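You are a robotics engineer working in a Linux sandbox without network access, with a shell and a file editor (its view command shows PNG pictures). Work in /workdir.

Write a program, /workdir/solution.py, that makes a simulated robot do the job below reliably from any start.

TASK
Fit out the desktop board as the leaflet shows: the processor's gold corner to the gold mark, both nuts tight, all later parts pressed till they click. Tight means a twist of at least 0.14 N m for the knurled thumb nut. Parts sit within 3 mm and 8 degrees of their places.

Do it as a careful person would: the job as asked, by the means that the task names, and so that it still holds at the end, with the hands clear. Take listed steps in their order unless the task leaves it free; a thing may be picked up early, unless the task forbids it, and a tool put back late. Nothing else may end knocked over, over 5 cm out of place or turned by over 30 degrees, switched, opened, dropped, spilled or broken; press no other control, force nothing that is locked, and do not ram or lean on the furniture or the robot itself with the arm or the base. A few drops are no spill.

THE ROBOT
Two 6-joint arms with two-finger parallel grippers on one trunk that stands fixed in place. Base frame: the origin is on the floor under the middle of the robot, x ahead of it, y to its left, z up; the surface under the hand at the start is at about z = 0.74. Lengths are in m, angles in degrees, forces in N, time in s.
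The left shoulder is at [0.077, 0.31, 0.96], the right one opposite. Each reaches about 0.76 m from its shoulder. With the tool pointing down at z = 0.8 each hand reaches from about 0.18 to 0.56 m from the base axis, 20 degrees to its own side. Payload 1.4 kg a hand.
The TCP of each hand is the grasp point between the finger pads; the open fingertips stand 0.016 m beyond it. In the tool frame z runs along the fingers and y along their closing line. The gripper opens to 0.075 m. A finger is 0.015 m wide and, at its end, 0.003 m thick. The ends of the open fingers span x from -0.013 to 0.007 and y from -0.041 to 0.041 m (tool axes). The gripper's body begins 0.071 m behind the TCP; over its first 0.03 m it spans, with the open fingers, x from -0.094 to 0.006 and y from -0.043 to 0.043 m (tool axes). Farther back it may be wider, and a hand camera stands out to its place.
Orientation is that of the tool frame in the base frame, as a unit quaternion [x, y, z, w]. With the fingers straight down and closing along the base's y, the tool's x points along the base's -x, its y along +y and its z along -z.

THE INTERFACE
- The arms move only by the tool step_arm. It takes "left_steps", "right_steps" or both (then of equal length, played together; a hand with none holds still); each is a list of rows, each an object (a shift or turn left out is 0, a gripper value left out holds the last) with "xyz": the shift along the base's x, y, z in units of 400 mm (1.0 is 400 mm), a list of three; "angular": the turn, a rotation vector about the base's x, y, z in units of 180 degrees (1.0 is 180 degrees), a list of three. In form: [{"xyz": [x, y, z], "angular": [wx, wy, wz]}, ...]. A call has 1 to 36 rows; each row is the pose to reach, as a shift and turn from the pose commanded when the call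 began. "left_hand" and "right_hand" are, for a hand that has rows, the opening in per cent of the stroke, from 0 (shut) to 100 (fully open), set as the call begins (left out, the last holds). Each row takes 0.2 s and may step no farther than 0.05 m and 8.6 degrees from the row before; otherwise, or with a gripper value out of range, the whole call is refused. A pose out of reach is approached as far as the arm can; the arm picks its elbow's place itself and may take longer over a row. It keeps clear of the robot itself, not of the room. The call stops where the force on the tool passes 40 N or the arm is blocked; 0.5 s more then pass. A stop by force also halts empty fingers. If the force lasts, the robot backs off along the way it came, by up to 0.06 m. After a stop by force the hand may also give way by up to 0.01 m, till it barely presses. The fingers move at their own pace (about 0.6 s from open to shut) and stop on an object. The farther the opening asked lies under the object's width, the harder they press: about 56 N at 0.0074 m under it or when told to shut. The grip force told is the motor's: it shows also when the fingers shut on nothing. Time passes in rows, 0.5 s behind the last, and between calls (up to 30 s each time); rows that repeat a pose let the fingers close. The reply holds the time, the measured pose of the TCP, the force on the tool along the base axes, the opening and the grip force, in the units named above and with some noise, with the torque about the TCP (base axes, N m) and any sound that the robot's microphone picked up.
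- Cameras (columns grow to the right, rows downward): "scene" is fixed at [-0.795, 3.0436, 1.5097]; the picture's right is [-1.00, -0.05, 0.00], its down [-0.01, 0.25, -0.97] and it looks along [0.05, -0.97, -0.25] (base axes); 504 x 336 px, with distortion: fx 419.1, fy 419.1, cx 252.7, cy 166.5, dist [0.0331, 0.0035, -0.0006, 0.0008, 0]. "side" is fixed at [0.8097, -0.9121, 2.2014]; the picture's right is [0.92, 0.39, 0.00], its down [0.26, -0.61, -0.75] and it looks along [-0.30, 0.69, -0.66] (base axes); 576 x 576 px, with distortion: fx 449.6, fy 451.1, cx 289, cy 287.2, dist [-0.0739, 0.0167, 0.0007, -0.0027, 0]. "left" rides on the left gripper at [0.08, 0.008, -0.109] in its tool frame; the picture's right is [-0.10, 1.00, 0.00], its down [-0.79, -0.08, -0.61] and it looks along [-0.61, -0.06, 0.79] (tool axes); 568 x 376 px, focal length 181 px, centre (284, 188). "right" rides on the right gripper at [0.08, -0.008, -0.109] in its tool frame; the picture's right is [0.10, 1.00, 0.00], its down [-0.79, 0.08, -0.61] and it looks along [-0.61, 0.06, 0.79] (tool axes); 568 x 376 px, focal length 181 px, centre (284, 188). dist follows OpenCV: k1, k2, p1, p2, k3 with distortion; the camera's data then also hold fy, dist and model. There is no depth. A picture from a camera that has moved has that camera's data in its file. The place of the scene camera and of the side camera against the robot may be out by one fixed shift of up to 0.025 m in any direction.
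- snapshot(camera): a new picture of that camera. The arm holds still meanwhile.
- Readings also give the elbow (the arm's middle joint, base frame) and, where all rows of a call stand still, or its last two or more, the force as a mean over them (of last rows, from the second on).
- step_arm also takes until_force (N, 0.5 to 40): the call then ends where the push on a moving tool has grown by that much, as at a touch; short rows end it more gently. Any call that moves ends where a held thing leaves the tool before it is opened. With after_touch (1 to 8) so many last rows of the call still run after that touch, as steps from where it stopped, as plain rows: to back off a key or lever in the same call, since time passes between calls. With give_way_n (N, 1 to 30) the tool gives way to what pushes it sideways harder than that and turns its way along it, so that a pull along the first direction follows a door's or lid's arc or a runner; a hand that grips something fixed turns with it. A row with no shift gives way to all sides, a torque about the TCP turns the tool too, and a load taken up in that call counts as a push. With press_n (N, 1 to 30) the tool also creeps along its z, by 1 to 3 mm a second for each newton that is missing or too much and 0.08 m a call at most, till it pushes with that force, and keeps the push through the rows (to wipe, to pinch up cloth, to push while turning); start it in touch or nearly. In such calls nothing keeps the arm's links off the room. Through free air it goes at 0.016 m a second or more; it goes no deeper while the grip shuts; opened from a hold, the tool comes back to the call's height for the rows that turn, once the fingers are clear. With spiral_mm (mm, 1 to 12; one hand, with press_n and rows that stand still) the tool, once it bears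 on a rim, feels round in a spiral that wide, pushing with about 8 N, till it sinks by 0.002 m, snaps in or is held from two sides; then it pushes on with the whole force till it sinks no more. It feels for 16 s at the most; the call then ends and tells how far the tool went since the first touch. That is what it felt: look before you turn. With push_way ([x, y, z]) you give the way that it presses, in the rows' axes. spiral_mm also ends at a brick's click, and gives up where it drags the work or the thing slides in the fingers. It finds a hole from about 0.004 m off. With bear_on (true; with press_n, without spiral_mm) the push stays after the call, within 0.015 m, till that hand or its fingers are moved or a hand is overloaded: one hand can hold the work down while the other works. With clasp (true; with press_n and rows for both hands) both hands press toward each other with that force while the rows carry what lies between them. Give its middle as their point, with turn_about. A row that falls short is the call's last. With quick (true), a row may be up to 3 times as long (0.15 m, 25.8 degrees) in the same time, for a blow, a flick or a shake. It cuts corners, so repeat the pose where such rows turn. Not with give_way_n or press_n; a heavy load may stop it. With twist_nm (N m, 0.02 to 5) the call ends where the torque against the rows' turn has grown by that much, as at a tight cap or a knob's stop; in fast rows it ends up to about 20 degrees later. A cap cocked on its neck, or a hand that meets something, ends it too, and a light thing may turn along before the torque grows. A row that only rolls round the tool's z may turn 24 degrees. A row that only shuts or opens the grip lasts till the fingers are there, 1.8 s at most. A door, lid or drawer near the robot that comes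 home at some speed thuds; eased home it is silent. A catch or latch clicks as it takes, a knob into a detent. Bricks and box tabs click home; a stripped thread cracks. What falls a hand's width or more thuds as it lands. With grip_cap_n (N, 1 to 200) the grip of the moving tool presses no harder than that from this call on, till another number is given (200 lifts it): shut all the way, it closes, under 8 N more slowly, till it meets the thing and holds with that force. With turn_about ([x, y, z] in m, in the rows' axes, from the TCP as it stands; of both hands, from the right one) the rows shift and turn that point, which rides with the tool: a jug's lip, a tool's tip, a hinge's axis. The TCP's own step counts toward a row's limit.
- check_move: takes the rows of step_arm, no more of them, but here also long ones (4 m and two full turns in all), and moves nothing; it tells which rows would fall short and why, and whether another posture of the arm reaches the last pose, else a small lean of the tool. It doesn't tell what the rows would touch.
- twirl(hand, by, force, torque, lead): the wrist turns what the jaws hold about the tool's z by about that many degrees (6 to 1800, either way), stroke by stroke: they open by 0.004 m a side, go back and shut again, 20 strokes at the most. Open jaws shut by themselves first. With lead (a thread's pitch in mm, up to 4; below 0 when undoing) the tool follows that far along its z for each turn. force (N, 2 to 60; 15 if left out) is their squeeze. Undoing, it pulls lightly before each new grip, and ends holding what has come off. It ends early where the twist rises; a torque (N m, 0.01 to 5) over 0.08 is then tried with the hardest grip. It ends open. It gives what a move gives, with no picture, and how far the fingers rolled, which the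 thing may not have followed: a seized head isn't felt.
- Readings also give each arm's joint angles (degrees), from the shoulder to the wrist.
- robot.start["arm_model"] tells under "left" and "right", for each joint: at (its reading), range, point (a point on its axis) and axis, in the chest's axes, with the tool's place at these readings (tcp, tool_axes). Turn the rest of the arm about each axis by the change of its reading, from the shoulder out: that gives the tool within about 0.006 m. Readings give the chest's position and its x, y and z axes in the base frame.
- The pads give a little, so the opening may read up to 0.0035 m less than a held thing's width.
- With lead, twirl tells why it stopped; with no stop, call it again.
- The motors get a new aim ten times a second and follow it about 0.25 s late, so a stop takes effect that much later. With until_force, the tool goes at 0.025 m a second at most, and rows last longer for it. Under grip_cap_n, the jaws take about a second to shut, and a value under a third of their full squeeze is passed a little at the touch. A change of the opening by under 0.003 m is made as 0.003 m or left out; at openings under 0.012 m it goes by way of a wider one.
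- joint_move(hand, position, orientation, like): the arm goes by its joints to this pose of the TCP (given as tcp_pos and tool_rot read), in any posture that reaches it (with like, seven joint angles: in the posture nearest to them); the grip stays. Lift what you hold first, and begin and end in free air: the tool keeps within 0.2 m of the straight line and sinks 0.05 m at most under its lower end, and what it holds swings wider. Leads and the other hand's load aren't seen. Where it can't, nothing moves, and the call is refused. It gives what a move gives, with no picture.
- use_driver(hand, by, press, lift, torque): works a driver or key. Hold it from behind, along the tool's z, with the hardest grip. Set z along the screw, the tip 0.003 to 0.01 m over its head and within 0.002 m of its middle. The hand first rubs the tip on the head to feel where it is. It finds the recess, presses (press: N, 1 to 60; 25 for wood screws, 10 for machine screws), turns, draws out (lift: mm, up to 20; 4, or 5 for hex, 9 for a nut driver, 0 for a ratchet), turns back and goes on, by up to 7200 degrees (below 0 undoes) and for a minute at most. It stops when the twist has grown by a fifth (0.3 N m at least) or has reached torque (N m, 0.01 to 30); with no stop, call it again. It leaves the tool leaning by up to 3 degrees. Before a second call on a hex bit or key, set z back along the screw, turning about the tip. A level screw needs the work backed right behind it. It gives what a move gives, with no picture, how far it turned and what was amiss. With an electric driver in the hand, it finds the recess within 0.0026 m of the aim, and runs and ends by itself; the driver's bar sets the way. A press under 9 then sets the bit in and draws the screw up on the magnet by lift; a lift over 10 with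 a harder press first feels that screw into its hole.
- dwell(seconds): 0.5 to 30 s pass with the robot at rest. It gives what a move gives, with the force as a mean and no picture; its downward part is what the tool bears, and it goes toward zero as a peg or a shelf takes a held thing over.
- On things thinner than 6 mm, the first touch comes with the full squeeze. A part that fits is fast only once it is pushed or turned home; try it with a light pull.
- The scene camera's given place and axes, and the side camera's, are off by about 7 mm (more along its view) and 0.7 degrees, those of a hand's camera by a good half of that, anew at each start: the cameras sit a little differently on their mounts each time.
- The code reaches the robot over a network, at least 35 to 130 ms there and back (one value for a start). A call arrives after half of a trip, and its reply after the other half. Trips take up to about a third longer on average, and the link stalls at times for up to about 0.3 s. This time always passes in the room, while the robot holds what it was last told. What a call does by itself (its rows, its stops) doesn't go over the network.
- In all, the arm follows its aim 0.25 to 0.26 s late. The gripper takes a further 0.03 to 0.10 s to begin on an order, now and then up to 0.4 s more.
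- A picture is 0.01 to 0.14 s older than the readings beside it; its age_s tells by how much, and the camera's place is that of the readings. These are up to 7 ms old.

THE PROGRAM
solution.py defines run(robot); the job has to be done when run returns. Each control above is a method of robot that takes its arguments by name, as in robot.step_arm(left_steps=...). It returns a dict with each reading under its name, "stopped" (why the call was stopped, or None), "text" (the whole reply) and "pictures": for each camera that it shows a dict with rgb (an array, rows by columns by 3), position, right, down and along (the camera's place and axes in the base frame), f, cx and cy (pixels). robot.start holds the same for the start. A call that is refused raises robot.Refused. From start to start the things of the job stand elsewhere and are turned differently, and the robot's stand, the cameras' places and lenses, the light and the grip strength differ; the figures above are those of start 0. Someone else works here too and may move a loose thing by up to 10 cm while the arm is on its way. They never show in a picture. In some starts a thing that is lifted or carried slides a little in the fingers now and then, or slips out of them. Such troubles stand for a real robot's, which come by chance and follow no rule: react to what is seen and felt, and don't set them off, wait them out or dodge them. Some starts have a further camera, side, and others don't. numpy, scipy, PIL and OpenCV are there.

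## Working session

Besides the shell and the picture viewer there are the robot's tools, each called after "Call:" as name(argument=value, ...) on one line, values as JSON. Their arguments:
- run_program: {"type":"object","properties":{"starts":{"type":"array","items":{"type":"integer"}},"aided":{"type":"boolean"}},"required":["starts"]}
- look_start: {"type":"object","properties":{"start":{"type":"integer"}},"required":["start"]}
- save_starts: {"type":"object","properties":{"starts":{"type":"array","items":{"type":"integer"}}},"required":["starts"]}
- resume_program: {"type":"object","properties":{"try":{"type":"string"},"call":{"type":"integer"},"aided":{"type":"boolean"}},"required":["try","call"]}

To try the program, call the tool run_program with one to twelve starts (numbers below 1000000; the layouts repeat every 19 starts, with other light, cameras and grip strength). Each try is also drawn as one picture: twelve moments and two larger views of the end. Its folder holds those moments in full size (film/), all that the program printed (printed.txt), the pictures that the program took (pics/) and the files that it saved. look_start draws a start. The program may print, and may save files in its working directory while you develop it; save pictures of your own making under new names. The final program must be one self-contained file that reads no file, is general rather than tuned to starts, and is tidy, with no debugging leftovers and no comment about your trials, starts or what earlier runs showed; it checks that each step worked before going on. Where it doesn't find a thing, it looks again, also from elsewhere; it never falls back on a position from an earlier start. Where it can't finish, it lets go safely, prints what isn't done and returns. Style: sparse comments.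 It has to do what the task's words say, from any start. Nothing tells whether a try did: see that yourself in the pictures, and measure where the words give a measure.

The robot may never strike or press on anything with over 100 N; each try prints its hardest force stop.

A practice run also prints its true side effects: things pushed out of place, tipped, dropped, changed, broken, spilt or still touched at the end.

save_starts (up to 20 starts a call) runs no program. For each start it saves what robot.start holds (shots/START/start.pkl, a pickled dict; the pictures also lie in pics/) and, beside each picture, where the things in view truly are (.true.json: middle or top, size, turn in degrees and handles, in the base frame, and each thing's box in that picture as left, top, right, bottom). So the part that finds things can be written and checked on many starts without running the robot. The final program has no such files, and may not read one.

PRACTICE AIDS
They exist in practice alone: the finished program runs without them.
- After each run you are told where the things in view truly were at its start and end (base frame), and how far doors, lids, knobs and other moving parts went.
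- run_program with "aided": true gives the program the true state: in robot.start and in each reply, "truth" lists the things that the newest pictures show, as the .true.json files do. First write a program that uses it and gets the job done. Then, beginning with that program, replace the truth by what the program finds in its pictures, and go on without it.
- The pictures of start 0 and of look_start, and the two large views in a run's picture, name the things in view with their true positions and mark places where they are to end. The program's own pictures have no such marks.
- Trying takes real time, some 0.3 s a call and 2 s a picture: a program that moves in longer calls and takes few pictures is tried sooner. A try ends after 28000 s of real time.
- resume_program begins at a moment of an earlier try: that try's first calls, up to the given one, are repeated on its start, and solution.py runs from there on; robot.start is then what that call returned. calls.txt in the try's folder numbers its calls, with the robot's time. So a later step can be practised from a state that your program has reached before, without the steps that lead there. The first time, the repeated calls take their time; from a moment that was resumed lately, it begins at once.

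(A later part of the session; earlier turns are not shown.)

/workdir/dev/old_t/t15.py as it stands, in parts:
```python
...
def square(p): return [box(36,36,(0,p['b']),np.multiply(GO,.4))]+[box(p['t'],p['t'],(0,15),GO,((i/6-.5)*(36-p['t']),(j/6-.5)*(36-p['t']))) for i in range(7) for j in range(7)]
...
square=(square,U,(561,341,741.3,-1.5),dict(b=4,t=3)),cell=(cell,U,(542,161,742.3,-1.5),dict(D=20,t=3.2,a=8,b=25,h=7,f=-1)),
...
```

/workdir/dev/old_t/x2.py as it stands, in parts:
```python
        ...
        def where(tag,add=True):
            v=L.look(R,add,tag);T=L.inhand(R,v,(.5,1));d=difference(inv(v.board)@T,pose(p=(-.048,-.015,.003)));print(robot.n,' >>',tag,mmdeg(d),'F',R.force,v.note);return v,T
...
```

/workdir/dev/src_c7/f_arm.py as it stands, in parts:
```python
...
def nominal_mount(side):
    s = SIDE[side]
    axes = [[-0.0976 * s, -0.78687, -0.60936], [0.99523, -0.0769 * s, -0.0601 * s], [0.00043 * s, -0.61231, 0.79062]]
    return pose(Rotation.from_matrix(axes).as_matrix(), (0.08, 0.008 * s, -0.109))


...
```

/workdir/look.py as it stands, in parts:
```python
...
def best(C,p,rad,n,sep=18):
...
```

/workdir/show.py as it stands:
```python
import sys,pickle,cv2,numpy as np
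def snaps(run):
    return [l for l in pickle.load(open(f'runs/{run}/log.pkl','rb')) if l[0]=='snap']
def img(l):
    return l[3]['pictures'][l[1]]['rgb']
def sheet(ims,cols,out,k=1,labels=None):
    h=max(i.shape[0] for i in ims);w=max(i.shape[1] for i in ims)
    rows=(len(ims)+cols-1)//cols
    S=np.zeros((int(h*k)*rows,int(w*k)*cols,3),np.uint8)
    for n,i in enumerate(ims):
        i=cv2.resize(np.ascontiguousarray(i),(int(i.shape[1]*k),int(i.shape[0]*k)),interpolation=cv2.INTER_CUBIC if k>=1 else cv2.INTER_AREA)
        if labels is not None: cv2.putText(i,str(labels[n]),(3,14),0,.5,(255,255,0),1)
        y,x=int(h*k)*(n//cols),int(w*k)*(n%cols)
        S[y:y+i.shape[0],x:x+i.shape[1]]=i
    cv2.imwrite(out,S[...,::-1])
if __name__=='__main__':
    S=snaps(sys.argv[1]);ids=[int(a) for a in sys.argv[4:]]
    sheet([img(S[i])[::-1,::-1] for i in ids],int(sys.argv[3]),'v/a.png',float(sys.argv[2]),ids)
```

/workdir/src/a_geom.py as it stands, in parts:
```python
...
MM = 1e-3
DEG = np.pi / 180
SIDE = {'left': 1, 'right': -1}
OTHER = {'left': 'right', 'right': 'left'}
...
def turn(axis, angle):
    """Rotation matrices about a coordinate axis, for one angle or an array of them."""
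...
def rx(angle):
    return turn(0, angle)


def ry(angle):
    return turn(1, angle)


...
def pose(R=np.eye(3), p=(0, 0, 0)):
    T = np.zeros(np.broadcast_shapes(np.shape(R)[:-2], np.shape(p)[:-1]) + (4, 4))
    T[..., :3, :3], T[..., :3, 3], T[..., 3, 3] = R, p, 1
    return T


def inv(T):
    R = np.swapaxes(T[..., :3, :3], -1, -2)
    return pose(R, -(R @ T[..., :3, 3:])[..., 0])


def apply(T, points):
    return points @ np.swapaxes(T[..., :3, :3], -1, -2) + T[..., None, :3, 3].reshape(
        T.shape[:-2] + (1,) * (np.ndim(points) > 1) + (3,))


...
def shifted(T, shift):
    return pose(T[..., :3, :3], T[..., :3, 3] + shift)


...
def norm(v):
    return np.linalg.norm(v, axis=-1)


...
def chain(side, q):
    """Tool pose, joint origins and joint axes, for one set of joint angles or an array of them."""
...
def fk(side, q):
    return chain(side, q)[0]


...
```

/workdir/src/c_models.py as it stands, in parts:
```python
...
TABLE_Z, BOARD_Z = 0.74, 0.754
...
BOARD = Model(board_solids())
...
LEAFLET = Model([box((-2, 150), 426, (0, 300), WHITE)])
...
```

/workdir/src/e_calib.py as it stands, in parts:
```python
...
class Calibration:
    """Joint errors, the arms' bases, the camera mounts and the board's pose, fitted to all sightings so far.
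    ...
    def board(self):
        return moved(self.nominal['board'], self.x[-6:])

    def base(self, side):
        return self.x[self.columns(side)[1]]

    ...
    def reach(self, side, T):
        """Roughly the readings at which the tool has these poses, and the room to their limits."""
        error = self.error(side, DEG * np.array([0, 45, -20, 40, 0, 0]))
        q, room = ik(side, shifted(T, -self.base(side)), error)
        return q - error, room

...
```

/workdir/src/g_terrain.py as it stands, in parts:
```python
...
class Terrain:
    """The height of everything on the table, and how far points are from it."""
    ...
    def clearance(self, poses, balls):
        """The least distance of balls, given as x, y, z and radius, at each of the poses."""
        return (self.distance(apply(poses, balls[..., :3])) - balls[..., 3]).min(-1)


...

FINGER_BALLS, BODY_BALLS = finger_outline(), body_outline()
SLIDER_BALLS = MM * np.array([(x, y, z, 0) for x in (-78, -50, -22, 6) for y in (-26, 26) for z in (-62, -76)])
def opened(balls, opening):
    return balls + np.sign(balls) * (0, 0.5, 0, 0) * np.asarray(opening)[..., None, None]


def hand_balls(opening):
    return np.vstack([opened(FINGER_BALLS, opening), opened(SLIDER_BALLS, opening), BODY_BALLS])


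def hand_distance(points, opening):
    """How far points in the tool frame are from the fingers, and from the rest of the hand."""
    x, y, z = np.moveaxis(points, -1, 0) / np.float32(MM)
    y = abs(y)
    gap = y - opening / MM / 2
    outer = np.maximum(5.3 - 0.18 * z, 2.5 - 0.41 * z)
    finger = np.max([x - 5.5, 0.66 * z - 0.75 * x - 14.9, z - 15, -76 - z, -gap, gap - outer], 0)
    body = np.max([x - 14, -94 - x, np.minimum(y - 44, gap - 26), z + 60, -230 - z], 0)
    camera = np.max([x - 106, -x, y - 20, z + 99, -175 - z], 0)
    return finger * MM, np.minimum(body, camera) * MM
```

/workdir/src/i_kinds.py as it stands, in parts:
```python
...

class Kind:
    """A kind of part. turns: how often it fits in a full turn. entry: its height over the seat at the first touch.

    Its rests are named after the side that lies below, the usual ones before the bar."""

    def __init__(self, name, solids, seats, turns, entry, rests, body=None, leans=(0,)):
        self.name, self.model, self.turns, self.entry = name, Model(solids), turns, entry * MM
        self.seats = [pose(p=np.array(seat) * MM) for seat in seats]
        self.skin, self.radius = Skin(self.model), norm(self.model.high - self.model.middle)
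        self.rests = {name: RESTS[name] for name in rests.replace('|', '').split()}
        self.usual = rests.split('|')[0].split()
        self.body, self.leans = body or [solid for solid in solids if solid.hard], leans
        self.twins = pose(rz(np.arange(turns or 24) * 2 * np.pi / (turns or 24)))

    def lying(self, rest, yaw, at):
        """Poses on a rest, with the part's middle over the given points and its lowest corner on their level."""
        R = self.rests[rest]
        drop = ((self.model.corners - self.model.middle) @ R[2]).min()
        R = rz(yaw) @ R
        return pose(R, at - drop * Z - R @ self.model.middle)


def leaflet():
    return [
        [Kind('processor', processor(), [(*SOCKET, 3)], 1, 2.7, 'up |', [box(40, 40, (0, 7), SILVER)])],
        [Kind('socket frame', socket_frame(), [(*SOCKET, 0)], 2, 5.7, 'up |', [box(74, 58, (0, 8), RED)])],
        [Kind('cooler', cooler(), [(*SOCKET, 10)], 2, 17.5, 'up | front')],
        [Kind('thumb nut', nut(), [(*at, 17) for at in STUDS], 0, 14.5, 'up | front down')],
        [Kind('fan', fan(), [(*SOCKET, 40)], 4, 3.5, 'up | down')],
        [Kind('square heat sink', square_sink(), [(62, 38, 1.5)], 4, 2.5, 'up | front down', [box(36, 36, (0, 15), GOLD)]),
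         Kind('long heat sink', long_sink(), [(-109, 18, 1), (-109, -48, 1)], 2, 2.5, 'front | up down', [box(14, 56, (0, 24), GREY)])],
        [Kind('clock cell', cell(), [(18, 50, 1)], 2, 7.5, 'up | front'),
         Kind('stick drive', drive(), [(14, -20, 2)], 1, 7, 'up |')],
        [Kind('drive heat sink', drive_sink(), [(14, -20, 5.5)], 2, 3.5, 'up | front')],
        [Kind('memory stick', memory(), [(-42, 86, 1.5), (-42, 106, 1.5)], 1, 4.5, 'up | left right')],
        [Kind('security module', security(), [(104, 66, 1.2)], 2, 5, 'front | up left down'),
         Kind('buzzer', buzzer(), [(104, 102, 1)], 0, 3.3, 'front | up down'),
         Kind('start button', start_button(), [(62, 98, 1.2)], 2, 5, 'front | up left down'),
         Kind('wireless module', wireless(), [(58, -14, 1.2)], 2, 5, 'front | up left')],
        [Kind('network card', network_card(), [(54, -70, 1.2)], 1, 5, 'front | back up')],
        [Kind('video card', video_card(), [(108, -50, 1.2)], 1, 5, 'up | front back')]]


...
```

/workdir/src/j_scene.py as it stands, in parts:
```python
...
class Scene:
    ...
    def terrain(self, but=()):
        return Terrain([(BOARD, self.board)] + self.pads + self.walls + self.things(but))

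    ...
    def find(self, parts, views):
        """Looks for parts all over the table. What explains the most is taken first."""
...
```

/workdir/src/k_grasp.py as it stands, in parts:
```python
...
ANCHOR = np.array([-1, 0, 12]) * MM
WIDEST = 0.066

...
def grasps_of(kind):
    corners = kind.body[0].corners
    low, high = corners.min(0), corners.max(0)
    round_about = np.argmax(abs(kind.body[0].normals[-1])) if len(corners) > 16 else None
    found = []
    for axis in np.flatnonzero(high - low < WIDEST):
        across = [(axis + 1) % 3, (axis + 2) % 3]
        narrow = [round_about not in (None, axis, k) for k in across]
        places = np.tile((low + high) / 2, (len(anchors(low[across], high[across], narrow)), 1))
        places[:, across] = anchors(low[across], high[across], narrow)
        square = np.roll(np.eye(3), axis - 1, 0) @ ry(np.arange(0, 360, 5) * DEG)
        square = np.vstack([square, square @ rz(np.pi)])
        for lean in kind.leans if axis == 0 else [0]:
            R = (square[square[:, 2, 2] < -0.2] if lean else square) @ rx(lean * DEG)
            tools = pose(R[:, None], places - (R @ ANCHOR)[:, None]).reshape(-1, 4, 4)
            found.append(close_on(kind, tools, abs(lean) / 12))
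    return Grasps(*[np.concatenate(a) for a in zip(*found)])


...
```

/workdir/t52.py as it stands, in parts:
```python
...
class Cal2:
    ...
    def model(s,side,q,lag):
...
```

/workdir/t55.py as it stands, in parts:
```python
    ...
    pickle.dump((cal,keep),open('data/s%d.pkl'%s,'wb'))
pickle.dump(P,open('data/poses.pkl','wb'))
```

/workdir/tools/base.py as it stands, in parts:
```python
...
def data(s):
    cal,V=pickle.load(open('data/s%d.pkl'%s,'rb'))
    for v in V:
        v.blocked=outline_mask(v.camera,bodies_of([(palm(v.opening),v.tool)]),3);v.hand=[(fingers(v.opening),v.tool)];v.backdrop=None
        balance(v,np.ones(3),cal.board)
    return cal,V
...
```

```bash
cd /workdir; cat > src/l_plan.py <<'EOF'


# ---------------------------------------------------------------- planning

def lack(value, enough):
    return np.maximum(1 - value / enough, 0) ** 2


def rate_stations(cal, side, grasps, poses, terrain, slack):
    """For each grasp the cost of holding the part at the best of some poses, and which pose that is."""
    cost = np.full((len(poses), len(grasps)), np.inf)
    upward = poses[:, 2, :3] @ grasps.G[:, 1:3, :3].transpose(1, 2, 0)
    at, held = np.nonzero((upward[1] < 0.05) & (abs(upward[0]) < 0.55))
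    tools = poses[at] @ inv(grasps.G[held])
    room = cal.reach(side, tools)[1]
    ok = np.flatnonzero(room > 0.5 * DEG)
    fingers = opened(FINGER_BALLS, grasps.width[held[ok]] + slack)
    free = terrain.clearance(shifted(tools[ok], 0.0007 * Z), fingers[:, :40]) >= 0
    ok, fingers = ok[free], fingers[free]
    near = terrain.clearance(shifted(tools[ok], 0.003 * Z), fingers)
    far = np.minimum(terrain.clearance(tools[ok], BODY_BALLS),
                     terrain.clearance(tools[ok], opened(SLIDER_BALLS, grasps.width[held[ok]] + slack)))
    total = 2 * lack(room[ok], 9 * DEG) + 1.5 * lack(near, 0.005) + 2 * lack(far, 0.016) + 0.6 * (1 + tools[ok, 2, 2])
    cost[at[ok], held[ok]] = np.where((near > 0) & (far > 0.003), total, np.inf)
    return cost.min(0), cost.argmin(0)
EOF
cat > t57.py <<'EOF'
exec(open('tools/base.py').read())
def desc(side,T,q):
    z=T[:3,2];return 'tilt%d'%(np.arccos(-z[2])/DEG)
kinds=[k for st in leaflet() for k in st];cal=Calibration({k:nominal_mount(k) for k in SIDE})
only=sys.argv[1:];B=[(512,-25),(512,-75),(512,-125),(562,25),(562,-75),(562,-125),(612,-23)]
boards=[pose(p=(x*MM,y*MM,BOARD_Z)) for x,y in B];print(' '*14+''.join('%-22s'%str(b) for b in B));done=[]
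for k in kinds:
    g=grasps_of(k) if not only or any(o in k.name for o in only) else None
    for seat in k.seats:
        line='%-14s'%k.name[:13]
        for b in boards if g else []:
            ter=Terrain([(BOARD,b)]+[(m,b@T) for m,T in done]+[(LEAFLET,b@pose(p=(.195,0,-.014)))]);best=[]
            for side in SIDE:
                c,i=rate_stations(cal,side,g,b@seat@k.twins,ter,.005);c=c+g.cost;j=c.argmin();T=b@seat@k.twins[i[j]]@inv(g.G[j])
                best.append((c[j],side[0].upper(),'xyz'[abs(T[:3,1]).argmax()],np.arccos(-T[2,2])/DEG,cal.reach(side,T)[1]/DEG))
            line+='%-22s'%('%.1f %s%s t%d r%d'%min(best)+' (%.1f)'%max(best)[0] if min(best)[0]<99 else '--')
        if g: print(line)
        done.append((k.model,seat))
EOF
time python3 t57.py
```

```text
              (512, -25)            (512, -75)            (512, -125)           (562, 25)             (562, -75)            (562, -125)           (612, -23)            
processor     1.6 Rx t14 r25 (1.7)  1.6 Rx t14 r10 (1.9)  1.6 Rx t14 r17 (1.9)  1.9 Lx t40 r22 (1.9)  1.6 Rx t14 r12 (2.0)  1.6 Rx t14 r18 (2.5)  2.0 Rx t25 r6 (2.5)   
socket frame  1.3 Ry t10 r20 (1.5)  1.3 Ry t10 r30 (1.6)  1.3 Ry t10 r37 (1.7)  1.6 Ly t40 r39 (1.6)  1.3 Ry t10 r12 (1.6)  1.3 Ry t10 r20 (2.0)  1.6 Ly t40 r12 (1.6)  
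cooler        0.7 Rx t0 r9 (0.8)    0.7 Rx t0 r21 (0.8)   0.7 Rx t0 r11 (0.9)   0.8 Lx t24 r9 (0.8)   0.7 Rx t9 r11 (1.0)   0.7 Rx t0 r13 (1.1)   0.9 Rx t30 r8 (1.1)   
thumb nut     0.9 Ly t4 r9 (0.9)    0.9 Ry t4 r10 (0.9)   0.9 Ry t4 r20 (0.9)   0.9 Lx t4 r8 (1.0)    0.9 Ry t14 r9 (1.0)   0.9 Rx t4 r10 (1.0)   1.0 Ly t29 r11 (1.0)  
thumb nut     0.9 Rx t4 r19 (1.0)   0.9 Rx t4 r10 (1.1)   0.9 Rx t4 r17 (1.3)   0.9 Rx t9 r9 (1.0)    0.9 Rx t4 r12 (1.3)   0.9 Rx t4 r18 (1.6)   0.9 Rx t19 r8 (1.3)   
fan           0.8 Rx t0 r7 (0.9)    0.8 Rx t0 r19 (1.0)   0.8 Rx t0 r11 (1.0)   1.0 Lx t24 r7 (1.0)   0.9 Rx t0 r7 (1.2)    0.8 Rx t0 r13 (1.3)   1.0 Rx t29 r7 (1.3)   
square heat s 1.2 Ly t30 r7 (1.3)   1.2 Ry t30 r13 (1.7)  1.0 Rx t35 r8 (2.0)   1.3 Ly t35 r7 (2.7)   1.7 Ry t35 r8 (2.1)   1.3 Ry t34 r12 (inf)  2.3 Ly t50 r6 (7.7)   
long heat sin 0.8 Lx t0 r15 (0.8)   0.8 Rx t0 r32 (0.9)   0.8 Rx t0 r43 (0.9)   0.8 Lx t0 r13 (0.9)   0.8 Rx t0 r17 (0.9)   0.8 Rx t0 r28 (0.9)   0.9 Ly t20 r11 (0.9)  
long heat sin 0.8 Rx t0 r36 (0.9)   0.8 Rx t0 r45 (0.9)   0.8 Rx t0 r13 (1.1)   0.8 Rx t0 r9 (0.9)    0.8 Rx t0 r31 (1.1)   0.8 Rx t0 r15 (1.4)   0.9 Rx t9 r12 (1.1)   
clock cell    1.3 Lx t20 r6 (1.4)   1.3 Rx t30 r10 (1.4)  1.0 Rx t9 r9 (1.4)    1.4 Lx t44 r6 (5.9)   2.3 Lx t54 r2 (2.6)   1.8 Rx t44 r4 (4.3)   4.3 Ly t40 r7 (6.7)   
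stick drive   5.2 Rx t20 r8 (inf)   4.8 Rx t0 r8 (inf)    4.8 Rx t0 r14 (inf)   6.2 Lx t30 r0 (inf)   5.4 Rx t30 r6 (inf)   5.3 Rx t30 r7 (inf)   --                    
drive heat si 1.0 Rx t20 r8 (1.6)   0.9 Rx t0 r8 (1.7)    0.9 Rx t0 r14 (2.7)   1.4 Rx t54 r6 (1.9)   1.2 Rx t49 r9 (inf)   1.2 Rx t30 r7 (inf)   --                    
memory stick  0.7 Ly t4 r14 (0.8)   0.7 Ly t10 r11 (0.8)  0.7 Ry t4 r10 (0.8)   0.7 Ly t10 r13 (1.0)  0.8 Ly t20 r9 (0.8)   0.8 Ry t15 r8 (0.9)   0.8 Ly t25 r11 (1.0)  
memory stick  0.8 Ly t0 r10 (1.0)   0.8 Ly t4 r8 (1.0)    0.8 Ry t10 r13 (1.0)  0.8 Ly t10 r16 (1.4)  1.0 Ly t20 r14 (1.0)  1.0 Ry t20 r11 (1.0)  1.0 Ly t25 r14 (1.4)  
security modu 1.4 Ly t35 r6 (inf)   2.0 Ry t40 r6 (3.0)   1.1 Ry t34 r10 (inf)  2.1 Ly t40 r4 (inf)   --                    4.4 Ry t40 r1 (inf)   --                    
buzzer        1.6 Lx t40 r13 (inf)  1.6 Ly t40 r13 (2.1)  1.7 Rx t40 r7 (1.7)   1.6 Ly t40 r10 (inf)  1.8 Lx t54 r15 (inf)  1.8 Ly t54 r11 (2.9)  1.8 Ly t54 r8 (inf)   
start button  1.0 Ly t24 r11 (5.9)  1.0 Ly t29 r10 (1.1)  1.0 Ry t29 r11 (1.3)  1.0 Ly t29 r10 (inf)  1.7 Ly t40 r7 (inf)   1.6 Ry t40 r8 (inf)   6.1 Ly t40 r0 (inf)   
wireless modu 0.8 Rx t39 r9 (1.3)   0.8 Ry t20 r8 (2.2)   0.8 Rx t20 r8 (inf)   1.8 Ly t44 r13 (1.9)  1.1 Ry t30 r5 (inf)   0.9 Ry t29 r13 (inf)  3.3 Ry t45 r2 (inf)   
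network card  0.8 Rx t25 r9 (3.5)   0.8 Rx t25 r10 (inf)  0.7 Rx t0 r7 (inf)    6.5 Rx t70 r0 (inf)   --                    --                    --                    
video card    3.6 Lx t75 r3 (inf)   5.2 Lx t75 r1 (inf)   --                    --                    --                    --                    --                    
real	0m33.958s
user	0m34.131s
sys	0m1.855s
```

```bash
cd /workdir; cat > t58.py <<'EOF'
exec(open('tools/base.py').read())
WIDEST=.0695
kinds=[k for st in leaflet() for k in st];cal=Calibration({k:nominal_mount(k) for k in SIDE})
B=[(512,-25),(512,-75),(512,-125),(562,25),(562,-75),(562,-125),(612,-23)]
boards=[pose(p=(x*MM,y*MM,BOARD_Z)) for x,y in B];print(' '*18+''.join('%-22s'%str(b) for b in B));done=[]
for k in kinds:
  for mode,lean in [('skew',l) for l in (0,10,20,30,40)]+[('lean',l) for l in (8,15,22)]:
    if not any(o in k.name for o in sys.argv[1:]): break
    k.leans=(lean,-lean) if mode=='skew' and lean else (0,);g=grasps_of(k);seat=k.seats[0]
    if mode=='lean': seat=pose(p=(k.entry-.002)*Z+(0 if k.model.high[0]<.005 else .011*np.sin(lean*DEG))*Z)@seat@pose(ry(-lean*DEG))
    line='%-18s'%(k.name[:8]+' %s%d'%(mode,lean))
    for b in boards if len(g) else []:
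            ter=Terrain([(BOARD,b)]+[(m,b@T) for m,T in done]+[(LEAFLET,b@pose(p=(.195,0,-.014)))]);best=[]
            for side in SIDE:
                c,i=rate_stations(cal,side,g,b@seat@k.twins,ter,.005);c=c+g.cost;j=c.argmin();T=b@seat@k.twins[i[j]]@inv(g.G[j])
                best.append((c[j],side[0].upper(),'xyz'[abs(T[:3,1]).argmax()],np.arccos(-T[2,2])/DEG,cal.reach(side,T)[1]/DEG,g.cost[j]))
            line+='%-22s'%('%.1f %s%s t%d r%d g%.1f'%min(best) if min(best)[0]<99 else '--')
    print(line)
  done+=[(k.model,s) for s in k.seats]
EOF
time python3 t58.py drive secur network video
```

```text
                  (512, -25)            (512, -75)            (512, -125)           (562, 25)             (562, -75)            (562, -125)           (612, -23)            
stick dr skew0    5.2 Rx t20 r8 g3.8    4.8 Rx t0 r8 g3.5     4.8 Rx t0 r14 g3.5    6.2 Lx t30 r0 g2.8    5.4 Rx t30 r6 g2.8    5.3 Rx t30 r7 g2.8    --                    
stick dr skew10   --                    --                    --                    --                    --                    --                    --                    
stick dr skew20   --                    --                    --                    --                    --                    --                    --                    
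stick dr skew30   --                    --                    --                    --                    --                    --                    --                    
stick dr skew40   --                    --                    --                    --                    --                    --                    --                    
stick dr lean8    --                    --                    --                    --                    --                    --                    --                    
stick dr lean15   --                    --                    --                    --                    --                    --                    --                    
stick dr lean22   --                    --                    --                    --                    --                    --                    --                    
drive he skew0    1.0 Rx t20 r8 g0.4    0.9 Rx t0 r8 g0.4     0.9 Rx t0 r14 g0.4    1.4 Rx t54 r6 g0.5    1.2 Rx t49 r9 g0.5    1.2 Rx t30 r7 g0.4    --                    
drive he skew10   3.6 Rx t26 r4 g2.4    3.0 Rx t22 r6 g2.0    2.6 Rx t17 r7 g2.0    6.6 Lx t14 r4 g4.5    6.1 Rx t14 r13 g4.5   6.1 Rx t14 r19 g4.5   5.5 Rx t55 r8 g3.6    
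drive he skew20   --                    --                    --                    --                    --                    --                    --                    
drive he skew30   --                    --                    --                    --                    --                    --                    --                    
drive he skew40   --                    --                    --                    --                    --                    --                    --                    
drive he lean8    1.8 Rx t16 r9 g1.1    1.8 Rx t16 r15 g1.1   1.8 Rx t16 r21 g1.1   2.0 Lx t35 r10 g1.4   1.8 Rx t16 r16 g1.1   1.8 Rx t16 r19 g1.1   3.7 Rx t55 r1 g1.3    
drive he lean15   2.2 Rx t28 r11 g1.1   2.2 Rx t28 r18 g1.1   2.2 Rx t28 r25 g1.1   2.2 Rx t24 r6 g1.1    2.1 Rx t21 r16 g1.1   2.1 Rx t24 r24 g1.1   2.3 Rx t24 r6 g1.1    
drive he lean22   2.4 Rx t22 r6 g1.3    2.3 Rx t22 r12 g1.3   2.5 Rx t21 r17 g1.5   2.6 Rx t26 r7 g1.6    2.4 Rx t21 r12 g1.5   2.5 Rx t21 r18 g1.5   2.5 Rx t21 r9 g1.5    
security skew0    1.4 Ly t35 r6 g0.5    2.0 Ry t40 r6 g1.1    1.1 Ry t34 r10 g0.5   2.1 Ly t40 r4 g0.8    --                    4.4 Ry t40 r1 g1.7    --                    
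security skew10   1.4 Ly t35 r6 g0.5    2.0 Ry t40 r6 g1.1    1.1 Ry t34 r10 g0.5   2.1 Ly t40 r4 g0.8    --                    4.4 Ry t40 r1 g1.7    --                    
security skew20   1.4 Ly t35 r6 g0.5    2.0 Ry t40 r6 g1.1    1.1 Ry t34 r10 g0.5   2.1 Ly t40 r4 g0.8    7.1 Lx t57 r3 g5.7    4.4 Ry t40 r1 g1.7    --                    
security skew30   1.4 Ly t35 r6 g0.5    2.0 Ry t40 r6 g1.1    1.1 Ry t34 r10 g0.5   2.1 Ly t40 r4 g0.8    --                    4.4 Ry t40 r1 g1.7    --                    
security skew40   1.4 Ly t35 r6 g0.5    2.0 Ry t40 r6 g1.1    1.1 Ry t34 r10 g0.5   2.1 Ly t40 r4 g0.8    --                    4.4 Ry t40 r1 g1.7    --                    
security lean8    1.1 Ly t37 r11 g0.5   1.6 Ry t37 r5 g0.7    1.1 Ry t32 r7 g0.4    2.2 Ly t37 r3 g0.7    --                    2.7 Ry t42 r4 g1.0    --                    
security lean15   0.9 Lx t28 r8 g0.3    1.0 Rx t37 r7 g0.3    0.8 Rx t21 r8 g0.3    1.6 Ly t40 r6 g0.8    --                    3.1 Ry t40 r1 g0.7    --                    
security lean22   0.8 Lx t24 r8 g0.3    0.9 Rx t32 r8 g0.3    0.8 Rx t22 r8 g0.3    1.2 Lx t49 r6 g0.3    2.6 Rx t53 r1 g0.5    1.5 Rx t53 r5 g0.4    --                    
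network  skew0    0.8 Rx t25 r9 g0.2    0.8 Rx t25 r10 g0.2   0.7 Rx t0 r7 g0.2     2.1 Ry t34 r7 g1.5    1.9 Ry t25 r6 g1.2    1.8 Ry t25 r11 g1.2   2.3 Ry t45 r13 g1.6   
network  skew10   1.6 Ry t20 r11 g1.1   1.6 Ry t20 r18 g1.1   1.6 Ry t20 r23 g1.1   2.1 Ry t34 r7 g1.5    1.9 Ry t25 r6 g1.2    1.8 Ry t25 r11 g1.2   2.3 Ry t45 r13 g1.6   
network  skew20   1.6 Ry t20 r11 g1.1   1.6 Ry t20 r18 g1.1   1.6 Ry t20 r23 g1.1   2.1 Ry t34 r7 g1.5    1.9 Ry t25 r6 g1.2    1.8 Ry t25 r11 g1.2   2.3 Ry t45 r13 g1.6   
network  skew30   1.6 Ry t20 r11 g1.1   1.6 Ry t20 r18 g1.1   1.6 Ry t20 r23 g1.1   2.1 Ry t34 r7 g1.5    1.9 Ry t25 r6 g1.2    1.8 Ry t25 r11 g1.2   2.3 Ry t45 r13 g1.6   
network  skew40   1.6 Ry t20 r11 g1.1   1.6 Ry t20 r18 g1.1   1.6 Ry t20 r23 g1.1   2.1 Ry t34 r7 g1.5    1.9 Ry t25 r6 g1.2    1.8 Ry t25 r11 g1.2   2.3 Ry t45 r13 g1.6   
network  lean8    0.7 Rx t7 r9 g0.2     0.7 Rx t7 r15 g0.2    0.7 Rx t7 r21 g0.2    1.3 Rx t55 r6 g0.4    1.3 Rx t45 r5 g0.3    1.3 Rx t30 r4 g0.2    2.1 Ry t42 r11 g1.5   
network  lean15   0.7 Rx t14 r9 g0.2    0.7 Rx t14 r14 g0.2   0.7 Rx t14 r20 g0.2   0.8 Rx t28 r10 g0.2   0.7 Rx t14 r12 g0.2   0.7 Rx t14 r16 g0.2   1.9 Ry t40 r8 g1.2    
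network  lean22   0.7 Rx t21 r9 g0.2    0.7 Rx t21 r14 g0.2   0.7 Rx t21 r20 g0.2   0.7 Rx t26 r9 g0.2    0.7 Rx t21 r16 g0.2   0.7 Rx t21 r21 g0.2   1.0 Rx t49 r7 g0.3    
video ca skew0    3.6 Lx t75 r3 g1.8    5.2 Lx t75 r1 g2.4    --                    --                    --                    --                    --                    
video ca skew10   4.0 Rx t22 r3 g2.6    3.3 Rx t22 r6 g2.6    3.2 Rx t22 r7 g2.6    5.6 Lx t75 r4 g4.1    --                    --                    --                    
video ca skew20   5.4 Rx t19 r8 g4.8    5.4 Rx t19 r13 g4.8   5.4 Rx t19 r18 g4.8   7.0 Lx t57 r8 g6.3    7.0 Rx t22 r2 g5.5    6.3 Rx t22 r2 g4.9    --                    
video ca skew30   --                    --                    --                    --                    --                    --                    --                    
video ca skew40   --                    --                    --                    --                    --                    --                    --                    
video ca lean8    1.1 Rx t50 r7 g0.3    1.1 Rx t50 r7 g0.3    1.1 Rx t40 r6 g0.3    --                    --                    --                    --                    
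video ca lean15   0.9 Rx t15 r9 g0.3    0.9 Rx t14 r12 g0.3   0.9 Rx t14 r17 g0.3   3.0 Rx t70 r2 g1.2    3.2 Rx t51 r0 g0.8    3.2 Rx t42 r0 g0.8    --                    
video ca lean22   0.9 Rx t24 r12 g0.3   0.9 Rx t21 r13 g0.3   0.9 Rx t21 r18 g0.3   1.5 Rx t49 r8 g0.8    0.9 Rx t22 r8 g0.3    0.9 Rx t21 r11 g0.3   --                    
real	0m29.697s
user	0m32.193s
sys	0m0.580s
```

```bash
cd /workdir; python3 - <<'EOF'
p='src/g_terrain.py';s=open(p).read()
s=s.replace('''def hand_distance(points, opening):
    """How far points in the tool frame are from the fingers, and from the rest of the hand."""''','''def hand_distance(points, opening, slack=0):
    """How far points in the tool frame are from the fingers, which may open by slack, and from the rest of the hand."""''')
s=s.replace("outer = np.maximum(5.3 - 0.18 * z, 2.5 - 0.41 * z)","outer = np.maximum(5.3 - 0.18 * z, 2.5 - 0.41 * z) + slack / MM / 2")
s=s.replace("np.minimum(y - 44, gap - 26)","np.minimum(y - 44, gap - 26 - slack / MM / 2)")
s+='''

def link_balls(side, q):
    """Balls of LINK_RADIUS along the upper arm and the forearm."""
    origins = chain(side, q)[1]
    return np.stack([origins[..., j, :] * (1 - t) + origins[..., j + 1, :] * t
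                     for j in (1, 2) for t in (0.25, 0.5, 0.75, 1)] + [origins[..., 4, :]], -2)
'''
s=s.replace("FINGER_BALLS, BODY_BALLS =","LINK_RADIUS = 0.05\nFINGER_BALLS, BODY_BALLS =")
open(p,'w').write(s)
p='src/k_grasp.py';s=open(p).read()
s=s.replace("WIDEST = 0.066","WIDEST = 0.0695")
s=s.replace('''        for lean in kind.leans if axis == 0 else [0]:
            R = (square[square[:, 2, 2] < -0.2] if lean else square) @ rx(lean * DEG)
''','''        for about, skew in [(0, 0)] + [s[1:] for s in kind.skews if s[0] == axis]:
            R = turn(about, skew * DEG) @ (square[square[:, 2, 2] < -0.2] if skew else square)
''').replace("abs(lean) / 12","1.2 * bool(skew)")
open(p,'w').write(s)
p='src/i_kinds.py';s=open(p).read()
s=s.replace("body=None, leans=(0,)):","body=None, skews=()):").replace("self.body, self.leans = body or [solid for solid in solids if solid.hard], leans","self.body, self.skews = body or [solid for solid in solids if solid.hard], skews")
s=s.replace("[(104, 66, 1.2)], 2, 5, 'front | up left down')","[(104, 66, 1.2)], 2, 5, 'front | up left down', None, DIAGONALS)")
s=s.replace("[(62, 98, 1.2)], 2, 5, 'front | up left down')","[(62, 98, 1.2)], 2, 5, 'front | up left down', None, DIAGONALS)")
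s=s.replace("class Kind:","DIAGONALS = [(1, 2, angle) for angle in (-35, -25, 25, 35)]\n\n\nclass Kind:")
open(p,'w').write(s)
EOF
cat >> src/l_plan.py <<'EOF'


def hands_apart(first, second):
    """The least distance between two hands that hold one part, with a discount on that of their bodies."""
    gaps = []
    for one, other in ((first, second), (second, first)):
        M = np.float32(one.G @ inv(other.G))
        balls = [opened(FINGER_BALLS[:12], other.width), opened(FINGER_BALLS[::3], other.width + HANDING),
                 opened(FINGER_BALLS[1::3], other.width + HANDING), opened(SLIDER_BALLS[::3], other.width + HANDING)]
        width = np.float32(one.width)[:, None]
        fingers, body = hand_distance(apply(M, np.float32(np.concatenate(balls, 1)[..., :3])), width, HANDING)
        bodies = np.minimum(*hand_distance(apply(M, np.float32(BODY_BALLS[::2, :3])), width, HANDING)) - BODY_BALLS[::2, 3]
        gaps += [fingers.min(1), body.min(1) / 2.5, bodies.min(1) / 2.5]
    return np.min(gaps, 0)


def rate_pairs(first, second):
    facing = (first.G[:, 2, :3] * second.G[:, 2, :3]).sum(1)
    cost, ok = np.full(len(facing), np.inf), np.flatnonzero(facing < 0.55)
    if len(ok):
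        gap = hands_apart(first[ok], second[ok])
        cost[ok] = np.where(gap > 0.0022, HAND_OVER + 6 * lack(gap, 0.007) + 2 * np.maximum(facing[ok], 0), np.inf)
    return cost


def varied(cost, most):
    """Some of the cheaper choices, not all alike."""
    noisy = cost - 0.7 * np.random.default_rng(0).gumbel(size=len(cost))
    chosen = np.union1d(np.argsort(noisy)[:most], np.argsort(cost)[:most // 10])
    return chosen[np.isfinite(cost[chosen])]


class Step:
    """A grasp of one arm and what comes next: the seat, or the meeting at which the other arm takes over."""

    def __init__(self, side, grasp, cost, meeting=None, taker=None):
        self.side, self.grasp, self.cost, self.meeting, self.taker = side, grasp, cost, meeting, taker


class Planner:
    """Finds the grasps by which a part gets to its seat: one, or two or three with hand-overs in the air."""

    def __init__(self, cal, grasps, seats, terrain):
        self.cal, self.grasps, self.seats, self.terrain = cal, grasps, seats, terrain
        self.ends = {side: self.rate_seating(side, grasps)[0] + grasps.cost for side in SIDE}
        self.relays = {}

    def rate_seating(self, side, grasps):
        return rate_stations(self.cal, side, grasps, self.seats, self.terrain, LETTING_GO)

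    def takers(self, side, relayed):
        """Grasps with the cost of all that follows them: the seating, or else one more hand-over."""
        if not relayed:
            chosen = varied(self.ends[side], 250)
            return self.grasps[chosen], self.ends[side][chosen]
        if side not in self.relays:
            middle, last = varied(self.grasps.cost, 300), varied(self.ends[OTHER[side]], 70)
            i, j = np.indices((len(middle), len(last))).reshape(2, -1)
            cost = rate_pairs(self.grasps[middle[i]], self.grasps[last[j]]) + self.ends[OTHER[side]][last[j]]
            cost = cost.reshape(len(middle), -1).min(1, initial=np.inf) + self.grasps.cost[middle] + 1
            self.relays[side] = self.grasps[middle], cost
        return self.relays[side]

    def meeting(self, side, given, taken):
        """The cost of the best pose in the air for a hand-over, and the giver's pose there."""
        givers = MEETINGS[side]
        takers = givers @ (given.G[0] @ inv(taken.G[0]))
        qa, qb = self.cal.reach(side, givers), self.cal.reach(OTHER[side], takers)
        backed = self.cal.reach(OTHER[side], takers @ pose(p=-STAND_OFF * Z))[1]
        room = np.min([qa[1], qb[1], backed], 0)
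        cost = 2 * lack(room, 35 * DEG) + 0.3 * (2 + givers[:, 2, 2] + takers[:, 2, 2]) + abs(givers[:, 2, 3] - 0.9) * 3
        ok = np.argsort(np.where(room > 7 * DEG, cost, np.inf))[:min(120, (room > 7 * DEG).sum())]
        links = link_balls(side, qa[0][ok]), link_balls(OTHER[side], qb[0][ok])
        gaps = [norm(links[0][:, :, None] - links[1][:, None]).min((1, 2)) - 2 * LINK_RADIUS]
        for tools, balls in ((givers[ok], links[1]), (takers[ok], links[0])):
            gaps += [np.minimum(*hand_distance(apply(inv(tools), balls), 0.075)).min(1) - LINK_RADIUS,
                     self.terrain.clearance(shifted(tools, -0.02 * Z), hand_balls(0.075))]
        ok = ok[np.min(gaps, 0) > 0.02]
        return (cost[ok[0]], givers[ok[0]]) if len(ok) else (np.inf, None)

    def best(self, starts):
        """The best first step. starts: for each arm the grasps it can begin with, their costs, and those of seating."""
        best = Step(None, None, np.inf)
        for side, (grasps, cost, seating) in starts.items():
            k = np.argmin(cost + seating)
            if cost[k] + seating[k] < best.cost:
                best = Step(side, grasps[[k]], cost[k] + seating[k])
        for relayed in (False, True):
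            for side, (grasps, cost, _) in starts.items():
                if cost.min() + (HAND_OVER + 1.5) * (1 + relayed) < best.cost:
                    chosen = varied(cost, 250)
                    best = self.handing(side, grasps[chosen], cost[chosen], *self.takers(OTHER[side], relayed), best)
        return best

    def handing(self, side, givers, before, takers, after, best):
        total = (before[:, None] + after).ravel()
        order = np.argsort(total)[:np.isfinite(total).sum()]
        for first in range(0, len(order), 2500):
            batch = order[first:first + 2500]
            if total[batch[0]] + HAND_OVER + 1 > best.cost:
                break
            i, j = np.divmod(batch, len(after))
            cost = total[batch] + rate_pairs(givers[i], takers[j])
            for k in np.argsort(cost)[:6]:
                if cost[k] + 0.6 < best.cost:
                    extra, meeting = self.meeting(side, givers[i[[k]]], takers[j[[k]]])
                    if cost[k] + extra < best.cost:
                        best = Step(side, givers[i[[k]]], cost[k] + extra, meeting, takers[j[[k]]])
        return best
EOF
python3 - <<'EOF'
p='/workdir/src/l_plan.py';s=open(p).read()
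s=s.replace('''def lack(value''','''PICKING, HANDING, LETTING_GO = 0.008, 0.012, 0.005
STAND_OFF, HAND_OVER = 0.05, 2.5


def meeting_poses(side):
    """Poses of the giving hand in the air between the two arms."""
    draw = np.random.default_rng(0).uniform
    q = draw((-65, 0, -45, -70, -70, -110), (-20, 60, 50, 75, 70, 110), (120000, 6)) * DEG * (SIDE[side], 1, 1, 1, 1, 1)
    T = fk(side, q)
    return T[(abs(T[:, :3, 3] - (0.38, 0, 0.95)) < (0.09, 0.09, 0.08)).all(1) & (T[:, 2, 2] < 0.35)][:5000]


MEETINGS = {side: meeting_poses(side) for side in SIDE}


def lack(value''')
open(p,'w').write(s)
EOF
cat > t59.py <<'EOF'
exec(open('tools/base.py').read())
print([len(m) for m in MEETINGS.values()])
kinds=[k for st in leaflet() for k in st];K={k.name:k for k in kinds};lib={};P=pickle.load(open('data/poses.pkl','rb'))
for s in map(int,sys.argv[1:]):
    cal,V=data(s);sc=Scene(cal.board,kinds,V);sc.find([p for p in sc.parts if p.T is None],V);line='%d '%s
    for p,seat in zip(sc.parts,[T for k in kinds for T in k.seats]):
        k=p.kind;t=time.time()
        if k not in lib: lib[k]=grasps_of(k)
        g=lib[k];t=time.time()
        if p.T is not None:
            ter=sc.terrain([p]);pl=Planner(cal,g,cal.board@seat@k.twins,ter);starts={}
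            for side in SIDE:
                c,i=rate_stations(cal,side,g,p.T@(k.twins if not k.turns else k.twins[:1]),ter,PICKING);starts[side]=(g,c+g.cost,pl.ends[side]-g.cost)
            b=pl.best(starts);pk=min(v[1].min() for v in starts.values());en=min(e.min() for e in pl.ends.values())
            line+='| %s %s %.1f(%.1f,%.1f) %.0fs '%(k.name[:4],'--' if b.side is None else b.side[0].upper()+'xyz'[abs(b.grasp.G[0,1,:3]).argmax()]+('' if b.taker is None else '>'+'xyz'[abs(b.taker.G[0,1,:3]).argmax()]),b.cost,pk,en,time.time()-t)
        p.T=cal.board@seat
    print(line)
EOF
time python3 t59.py 8 5
```

```text
[5000, 5000]
8 | proc Rx 2.1(1.0,1.6) 0s | sock Ry 1.9(0.9,1.4) 0s | cool Rx 1.2(0.7,0.7) 0s | thum Rx 1.8(1.1,0.9) 1s | thum Rx 1.8(1.1,0.9) 1s | fan Ry 1.5(0.9,0.8) 0s | squa Ly 1.9(0.9,1.3) 0s | long Ly 2.6(0.9,0.8) 0s | long -- inf(0.9,0.8) 6s | cloc Lx 1.6(0.9,1.1) 0s | stic Rx 5.7(1.8,5.2) 0s | driv Rx 1.5(0.8,1.0) 0s | memo Ly 1.2(0.7,0.7) 0s | memo Ly 1.3(0.7,0.8) 0s | secu -- inf(inf,1.8) 0s | buzz Lx 2.6(1.0,1.7) 1s | star -- inf(0.9,1.0) 4s | wire Ly 6.7(1.0,0.8) 2s | netw -- inf(1.7,0.8) 6s | vide -- inf(inf,3.5) 0s 
5 | proc Rx 2.1(1.0,1.6) 0s | sock Ry 1.9(0.9,1.3) 0s | cool Ry 1.9(1.3,0.7) 0s | thum -- inf(1.1,0.9) 2s | thum Rx 1.8(0.8,0.9) 1s | fan Ry 1.7(1.0,0.9) 0s | squa Ly 2.5(0.9,1.7) 0s | long Ly 6.2(0.9,0.8) 2s | long -- inf(2.3,0.8) 1s | cloc Lx 3.6(1.5,2.1) 0s | stic Rx 7.8(1.7,7.3) 0s | driv Rx 2.4(0.8,1.5) 0s | memo Ly 1.3(0.7,0.8) 0s | memo Ly 1.5(0.7,1.0) 0s | secu -- inf(1.3,3.4) 1s | buzz -- inf(1.0,1.8) 1s | star -- inf(1.1,1.6) 3s | wire -- inf(1.1,1.4) 1s | netw -- inf(1.7,1.9) 3s | vide -- inf(inf,inf) 0s 
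real	1m9.004s
user	1m8.288s
sys	0m2.922s
```

```bash
cd /workdir; cat > t60.py <<'EOF'
exec(open('tools/base.py').read())
kinds=[k for st in leaflet() for k in st];K={k.name:k for k in kinds}
s=int(sys.argv[1]);cal,V=data(s);sc=Scene(cal.board,kinds,V);sc.find([p for p in sc.parts if p.T is None],V)
for p,seat in zip(sc.parts,[T for k in kinds for T in k.seats]):
    k=p.kind
    if any(o in k.name for o in sys.argv[2:]):
        g=grasps_of(k);ter=sc.terrain([p]);pl=Planner(cal,g,cal.board@seat@k.twins,ter);print(k.name,p.middle,p.T[2,:3])
        for side in SIDE:
            c,i=rate_stations(cal,side,g,p.T@(k.twins if not k.turns else k.twins[:1]),ter,PICKING);c=c+g.cost
            a=varied(c,250);tk,after=pl.takers(OTHER[side],False);mid,ra=pl.takers(OTHER[side],True)
            for nm,T2,af in(('one',tk,after),('two',mid,ra)):
              ok=np.flatnonzero(np.isfinite(af))
              if len(a) and len(ok):
                i,j=np.indices((len(a),len(ok))).reshape(2,-1);r=np.random.default_rng(0).permutation(len(i))[:20000];i,j=a[i[r]],ok[j[r]];gap=hands_apart(g[i],T2[j]);pc=rate_pairs(g[i],T2[j])
                tot=pc+c[i]+af[j];o=np.argsort(tot)[:8]
                print('  ',side,nm,len(a),len(ok),'gap pct',np.percentile(gap,[50,90,99,99.9])*1e3,'ok',np.isfinite(pc).sum(),[('%.1f'%tot[m],'%.1f'%pl.meeting(side,g[i[[m]]],T2[j[[m]]])[0]) for m in o])
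    p.T=cal.board@seat
EOF
time python3 t60.py 8 long start wire netw
```

```text
long heat sink [0.33 0.06 0.75] [1. 0. 0.]
   left one 261 262 gap pct [-4.13  6.37 15.43 21.79] ok 4289 [('4.3', 'inf'), ('4.3', 'inf'), ('4.3', 'inf'), ('4.3', 'inf'), ('4.3', 'inf'), ('4.3', 'inf'), ('4.3', 'inf'), ('4.3', 'inf')]
   left two 261 238 gap pct [-5.63  5.79 19.56 26.94] ok 3619 [('7.9', 'inf'), ('7.9', 'inf'), ('7.9', 'inf'), ('7.9', 'inf'), ('7.9', 'inf'), ('7.9', 'inf'), ('7.9', 'inf'), ('8.0', 'inf')]
   right one 256 262 gap pct [-4.    7.59 16.65 24.62] ok 4767 [('4.2', 'inf'), ('4.2', 'inf'), ('4.2', 'inf'), ('4.2', 'inf'), ('4.2', 'inf'), ('4.2', 'inf'), ('4.3', 'inf'), ('4.3', 'inf')]
   right two 256 237 gap pct [-5.46  6.47 20.98 27.65] ok 3764 [('7.9', 'inf'), ('7.9', 'inf'), ('7.9', 'inf'), ('7.9', 'inf'), ('8.0', 'inf'), ('8.0', 'inf'), ('8.0', 'inf'), ('8.0', 'inf')]
long heat sink [ 0.56 -0.42  0.75] [1. 0. 0.]
   right one 250 257 gap pct [-3.86  6.43 16.61 27.86] ok 4480 [('4.5', 'inf'), ('4.5', 'inf'), ('4.5', 'inf'), ('4.6', 'inf'), ('4.6', 'inf'), ('4.6', 'inf'), ('4.6', 'inf'), ('4.6', 'inf')]
   right two 250 230 gap pct [-5.11  7.14 21.64 31.33] ok 3981 [('7.9', 'inf'), ('7.9', 'inf'), ('8.0', 'inf'), ('8.0', 'inf'), ('8.0', 'inf'), ('8.0', 'inf'), ('8.0', 'inf'), ('8.1', 'inf')]
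start button [ 0.35 -0.17  0.75] [1. 0. 0.]
   left one 44 44 gap pct [-3.84  0.48  2.32  2.77] ok 24 [('13.1', 'inf'), ('13.6', 'inf'), ('13.7', 'inf'), ('13.9', 'inf'), ('13.9', 'inf'), ('13.9', 'inf'), ('14.0', 'inf'), ('14.0', 'inf')]
   left two 44 49 gap pct [-4.75  0.86  4.71  5.71] ok 85 [('13.8', 'inf'), ('13.8', 'inf'), ('14.1', 'inf'), ('14.2', 'inf'), ('14.4', 'inf'), ('14.5', 'inf'), ('14.5', 'inf'), ('14.6', 'inf')]
   right one 250 250 gap pct [-5.27 -2.15  1.87  4.42] ok 113 [('7.3', 'inf'), ('7.3', 'inf'), ('7.3', 'inf'), ('7.3', 'inf'), ('7.3', 'inf'), ('7.5', 'inf'), ('7.5', 'inf'), ('7.5', 'inf')]
   right two 250 52 gap pct [-5.3  -1.11  2.95  4.76] ok 204 [('14.3', 'inf'), ('14.3', 'inf'), ('14.3', 'inf'), ('14.4', 'inf'), ('14.5', 'inf'), ('14.5', 'inf'), ('14.6', 'inf'), ('14.6', 'inf')]
wireless module [0.42 0.39 0.74] [1. 0. 0.]
   left one 250 264 gap pct [-5.5   0.64  7.21 11.95] ok 1277 [('4.8', 'inf'), ('4.9', 'inf'), ('4.9', 'inf'), ('5.0', 'inf'), ('5.0', 'inf'), ('5.0', 'inf'), ('5.0', 'inf'), ('5.1', 'inf')]
   left two 250 209 gap pct [-5.63 -0.17  6.81 11.61] ok 1041 [('9.9', 'inf'), ('9.9', 'inf'), ('9.9', 'inf'), ('10.0', 'inf'), ('10.0', 'inf'), ('10.0', 'inf'), ('10.0', 'inf'), ('10.1', 'inf')]
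network card [0.4  0.15 0.75] [1. 0. 0.]
   left one 250 252 gap pct [-4.62  8.8  18.58 24.36] ok 5291 [('5.2', 'inf'), ('5.3', 'inf'), ('5.4', 'inf'), ('5.5', 'inf'), ('5.5', 'inf'), ('5.5', 'inf'), ('5.6', 'inf'), ('5.6', 'inf')]
   left two 250 122 gap pct [-4.28  9.89 21.06 28.73] ok 5540 [('12.6', 'inf'), ('12.6', 'inf'), ('12.7', 'inf'), ('12.8', 'inf'), ('12.8', 'inf'), ('13.0', 'inf'), ('13.1', 'inf'), ('13.1', 'inf')]
   right one 34 4 gap pct [ 2.72 15.97 17.68 18.24] ok 82 [('8.4', 'inf'), ('8.4', 'inf'), ('8.5', 'inf'), ('8.7', 'inf'), ('8.8', 'inf'), ('8.8', 'inf'), ('8.8', 'inf'), ('8.8', 'inf')]
   right two 34 248 gap pct [-4.95  4.64 11.21 16.5 ] ok 1371 [('9.8', 'inf'), ('9.8', 'inf'), ('10.1', 'inf'), ('10.2', 'inf'), ('10.2', 'inf'), ('10.4', 'inf'), ('10.4', 'inf'), ('10.5', 'inf')]
real	0m27.006s
user	0m25.732s
sys	0m2.184s
```

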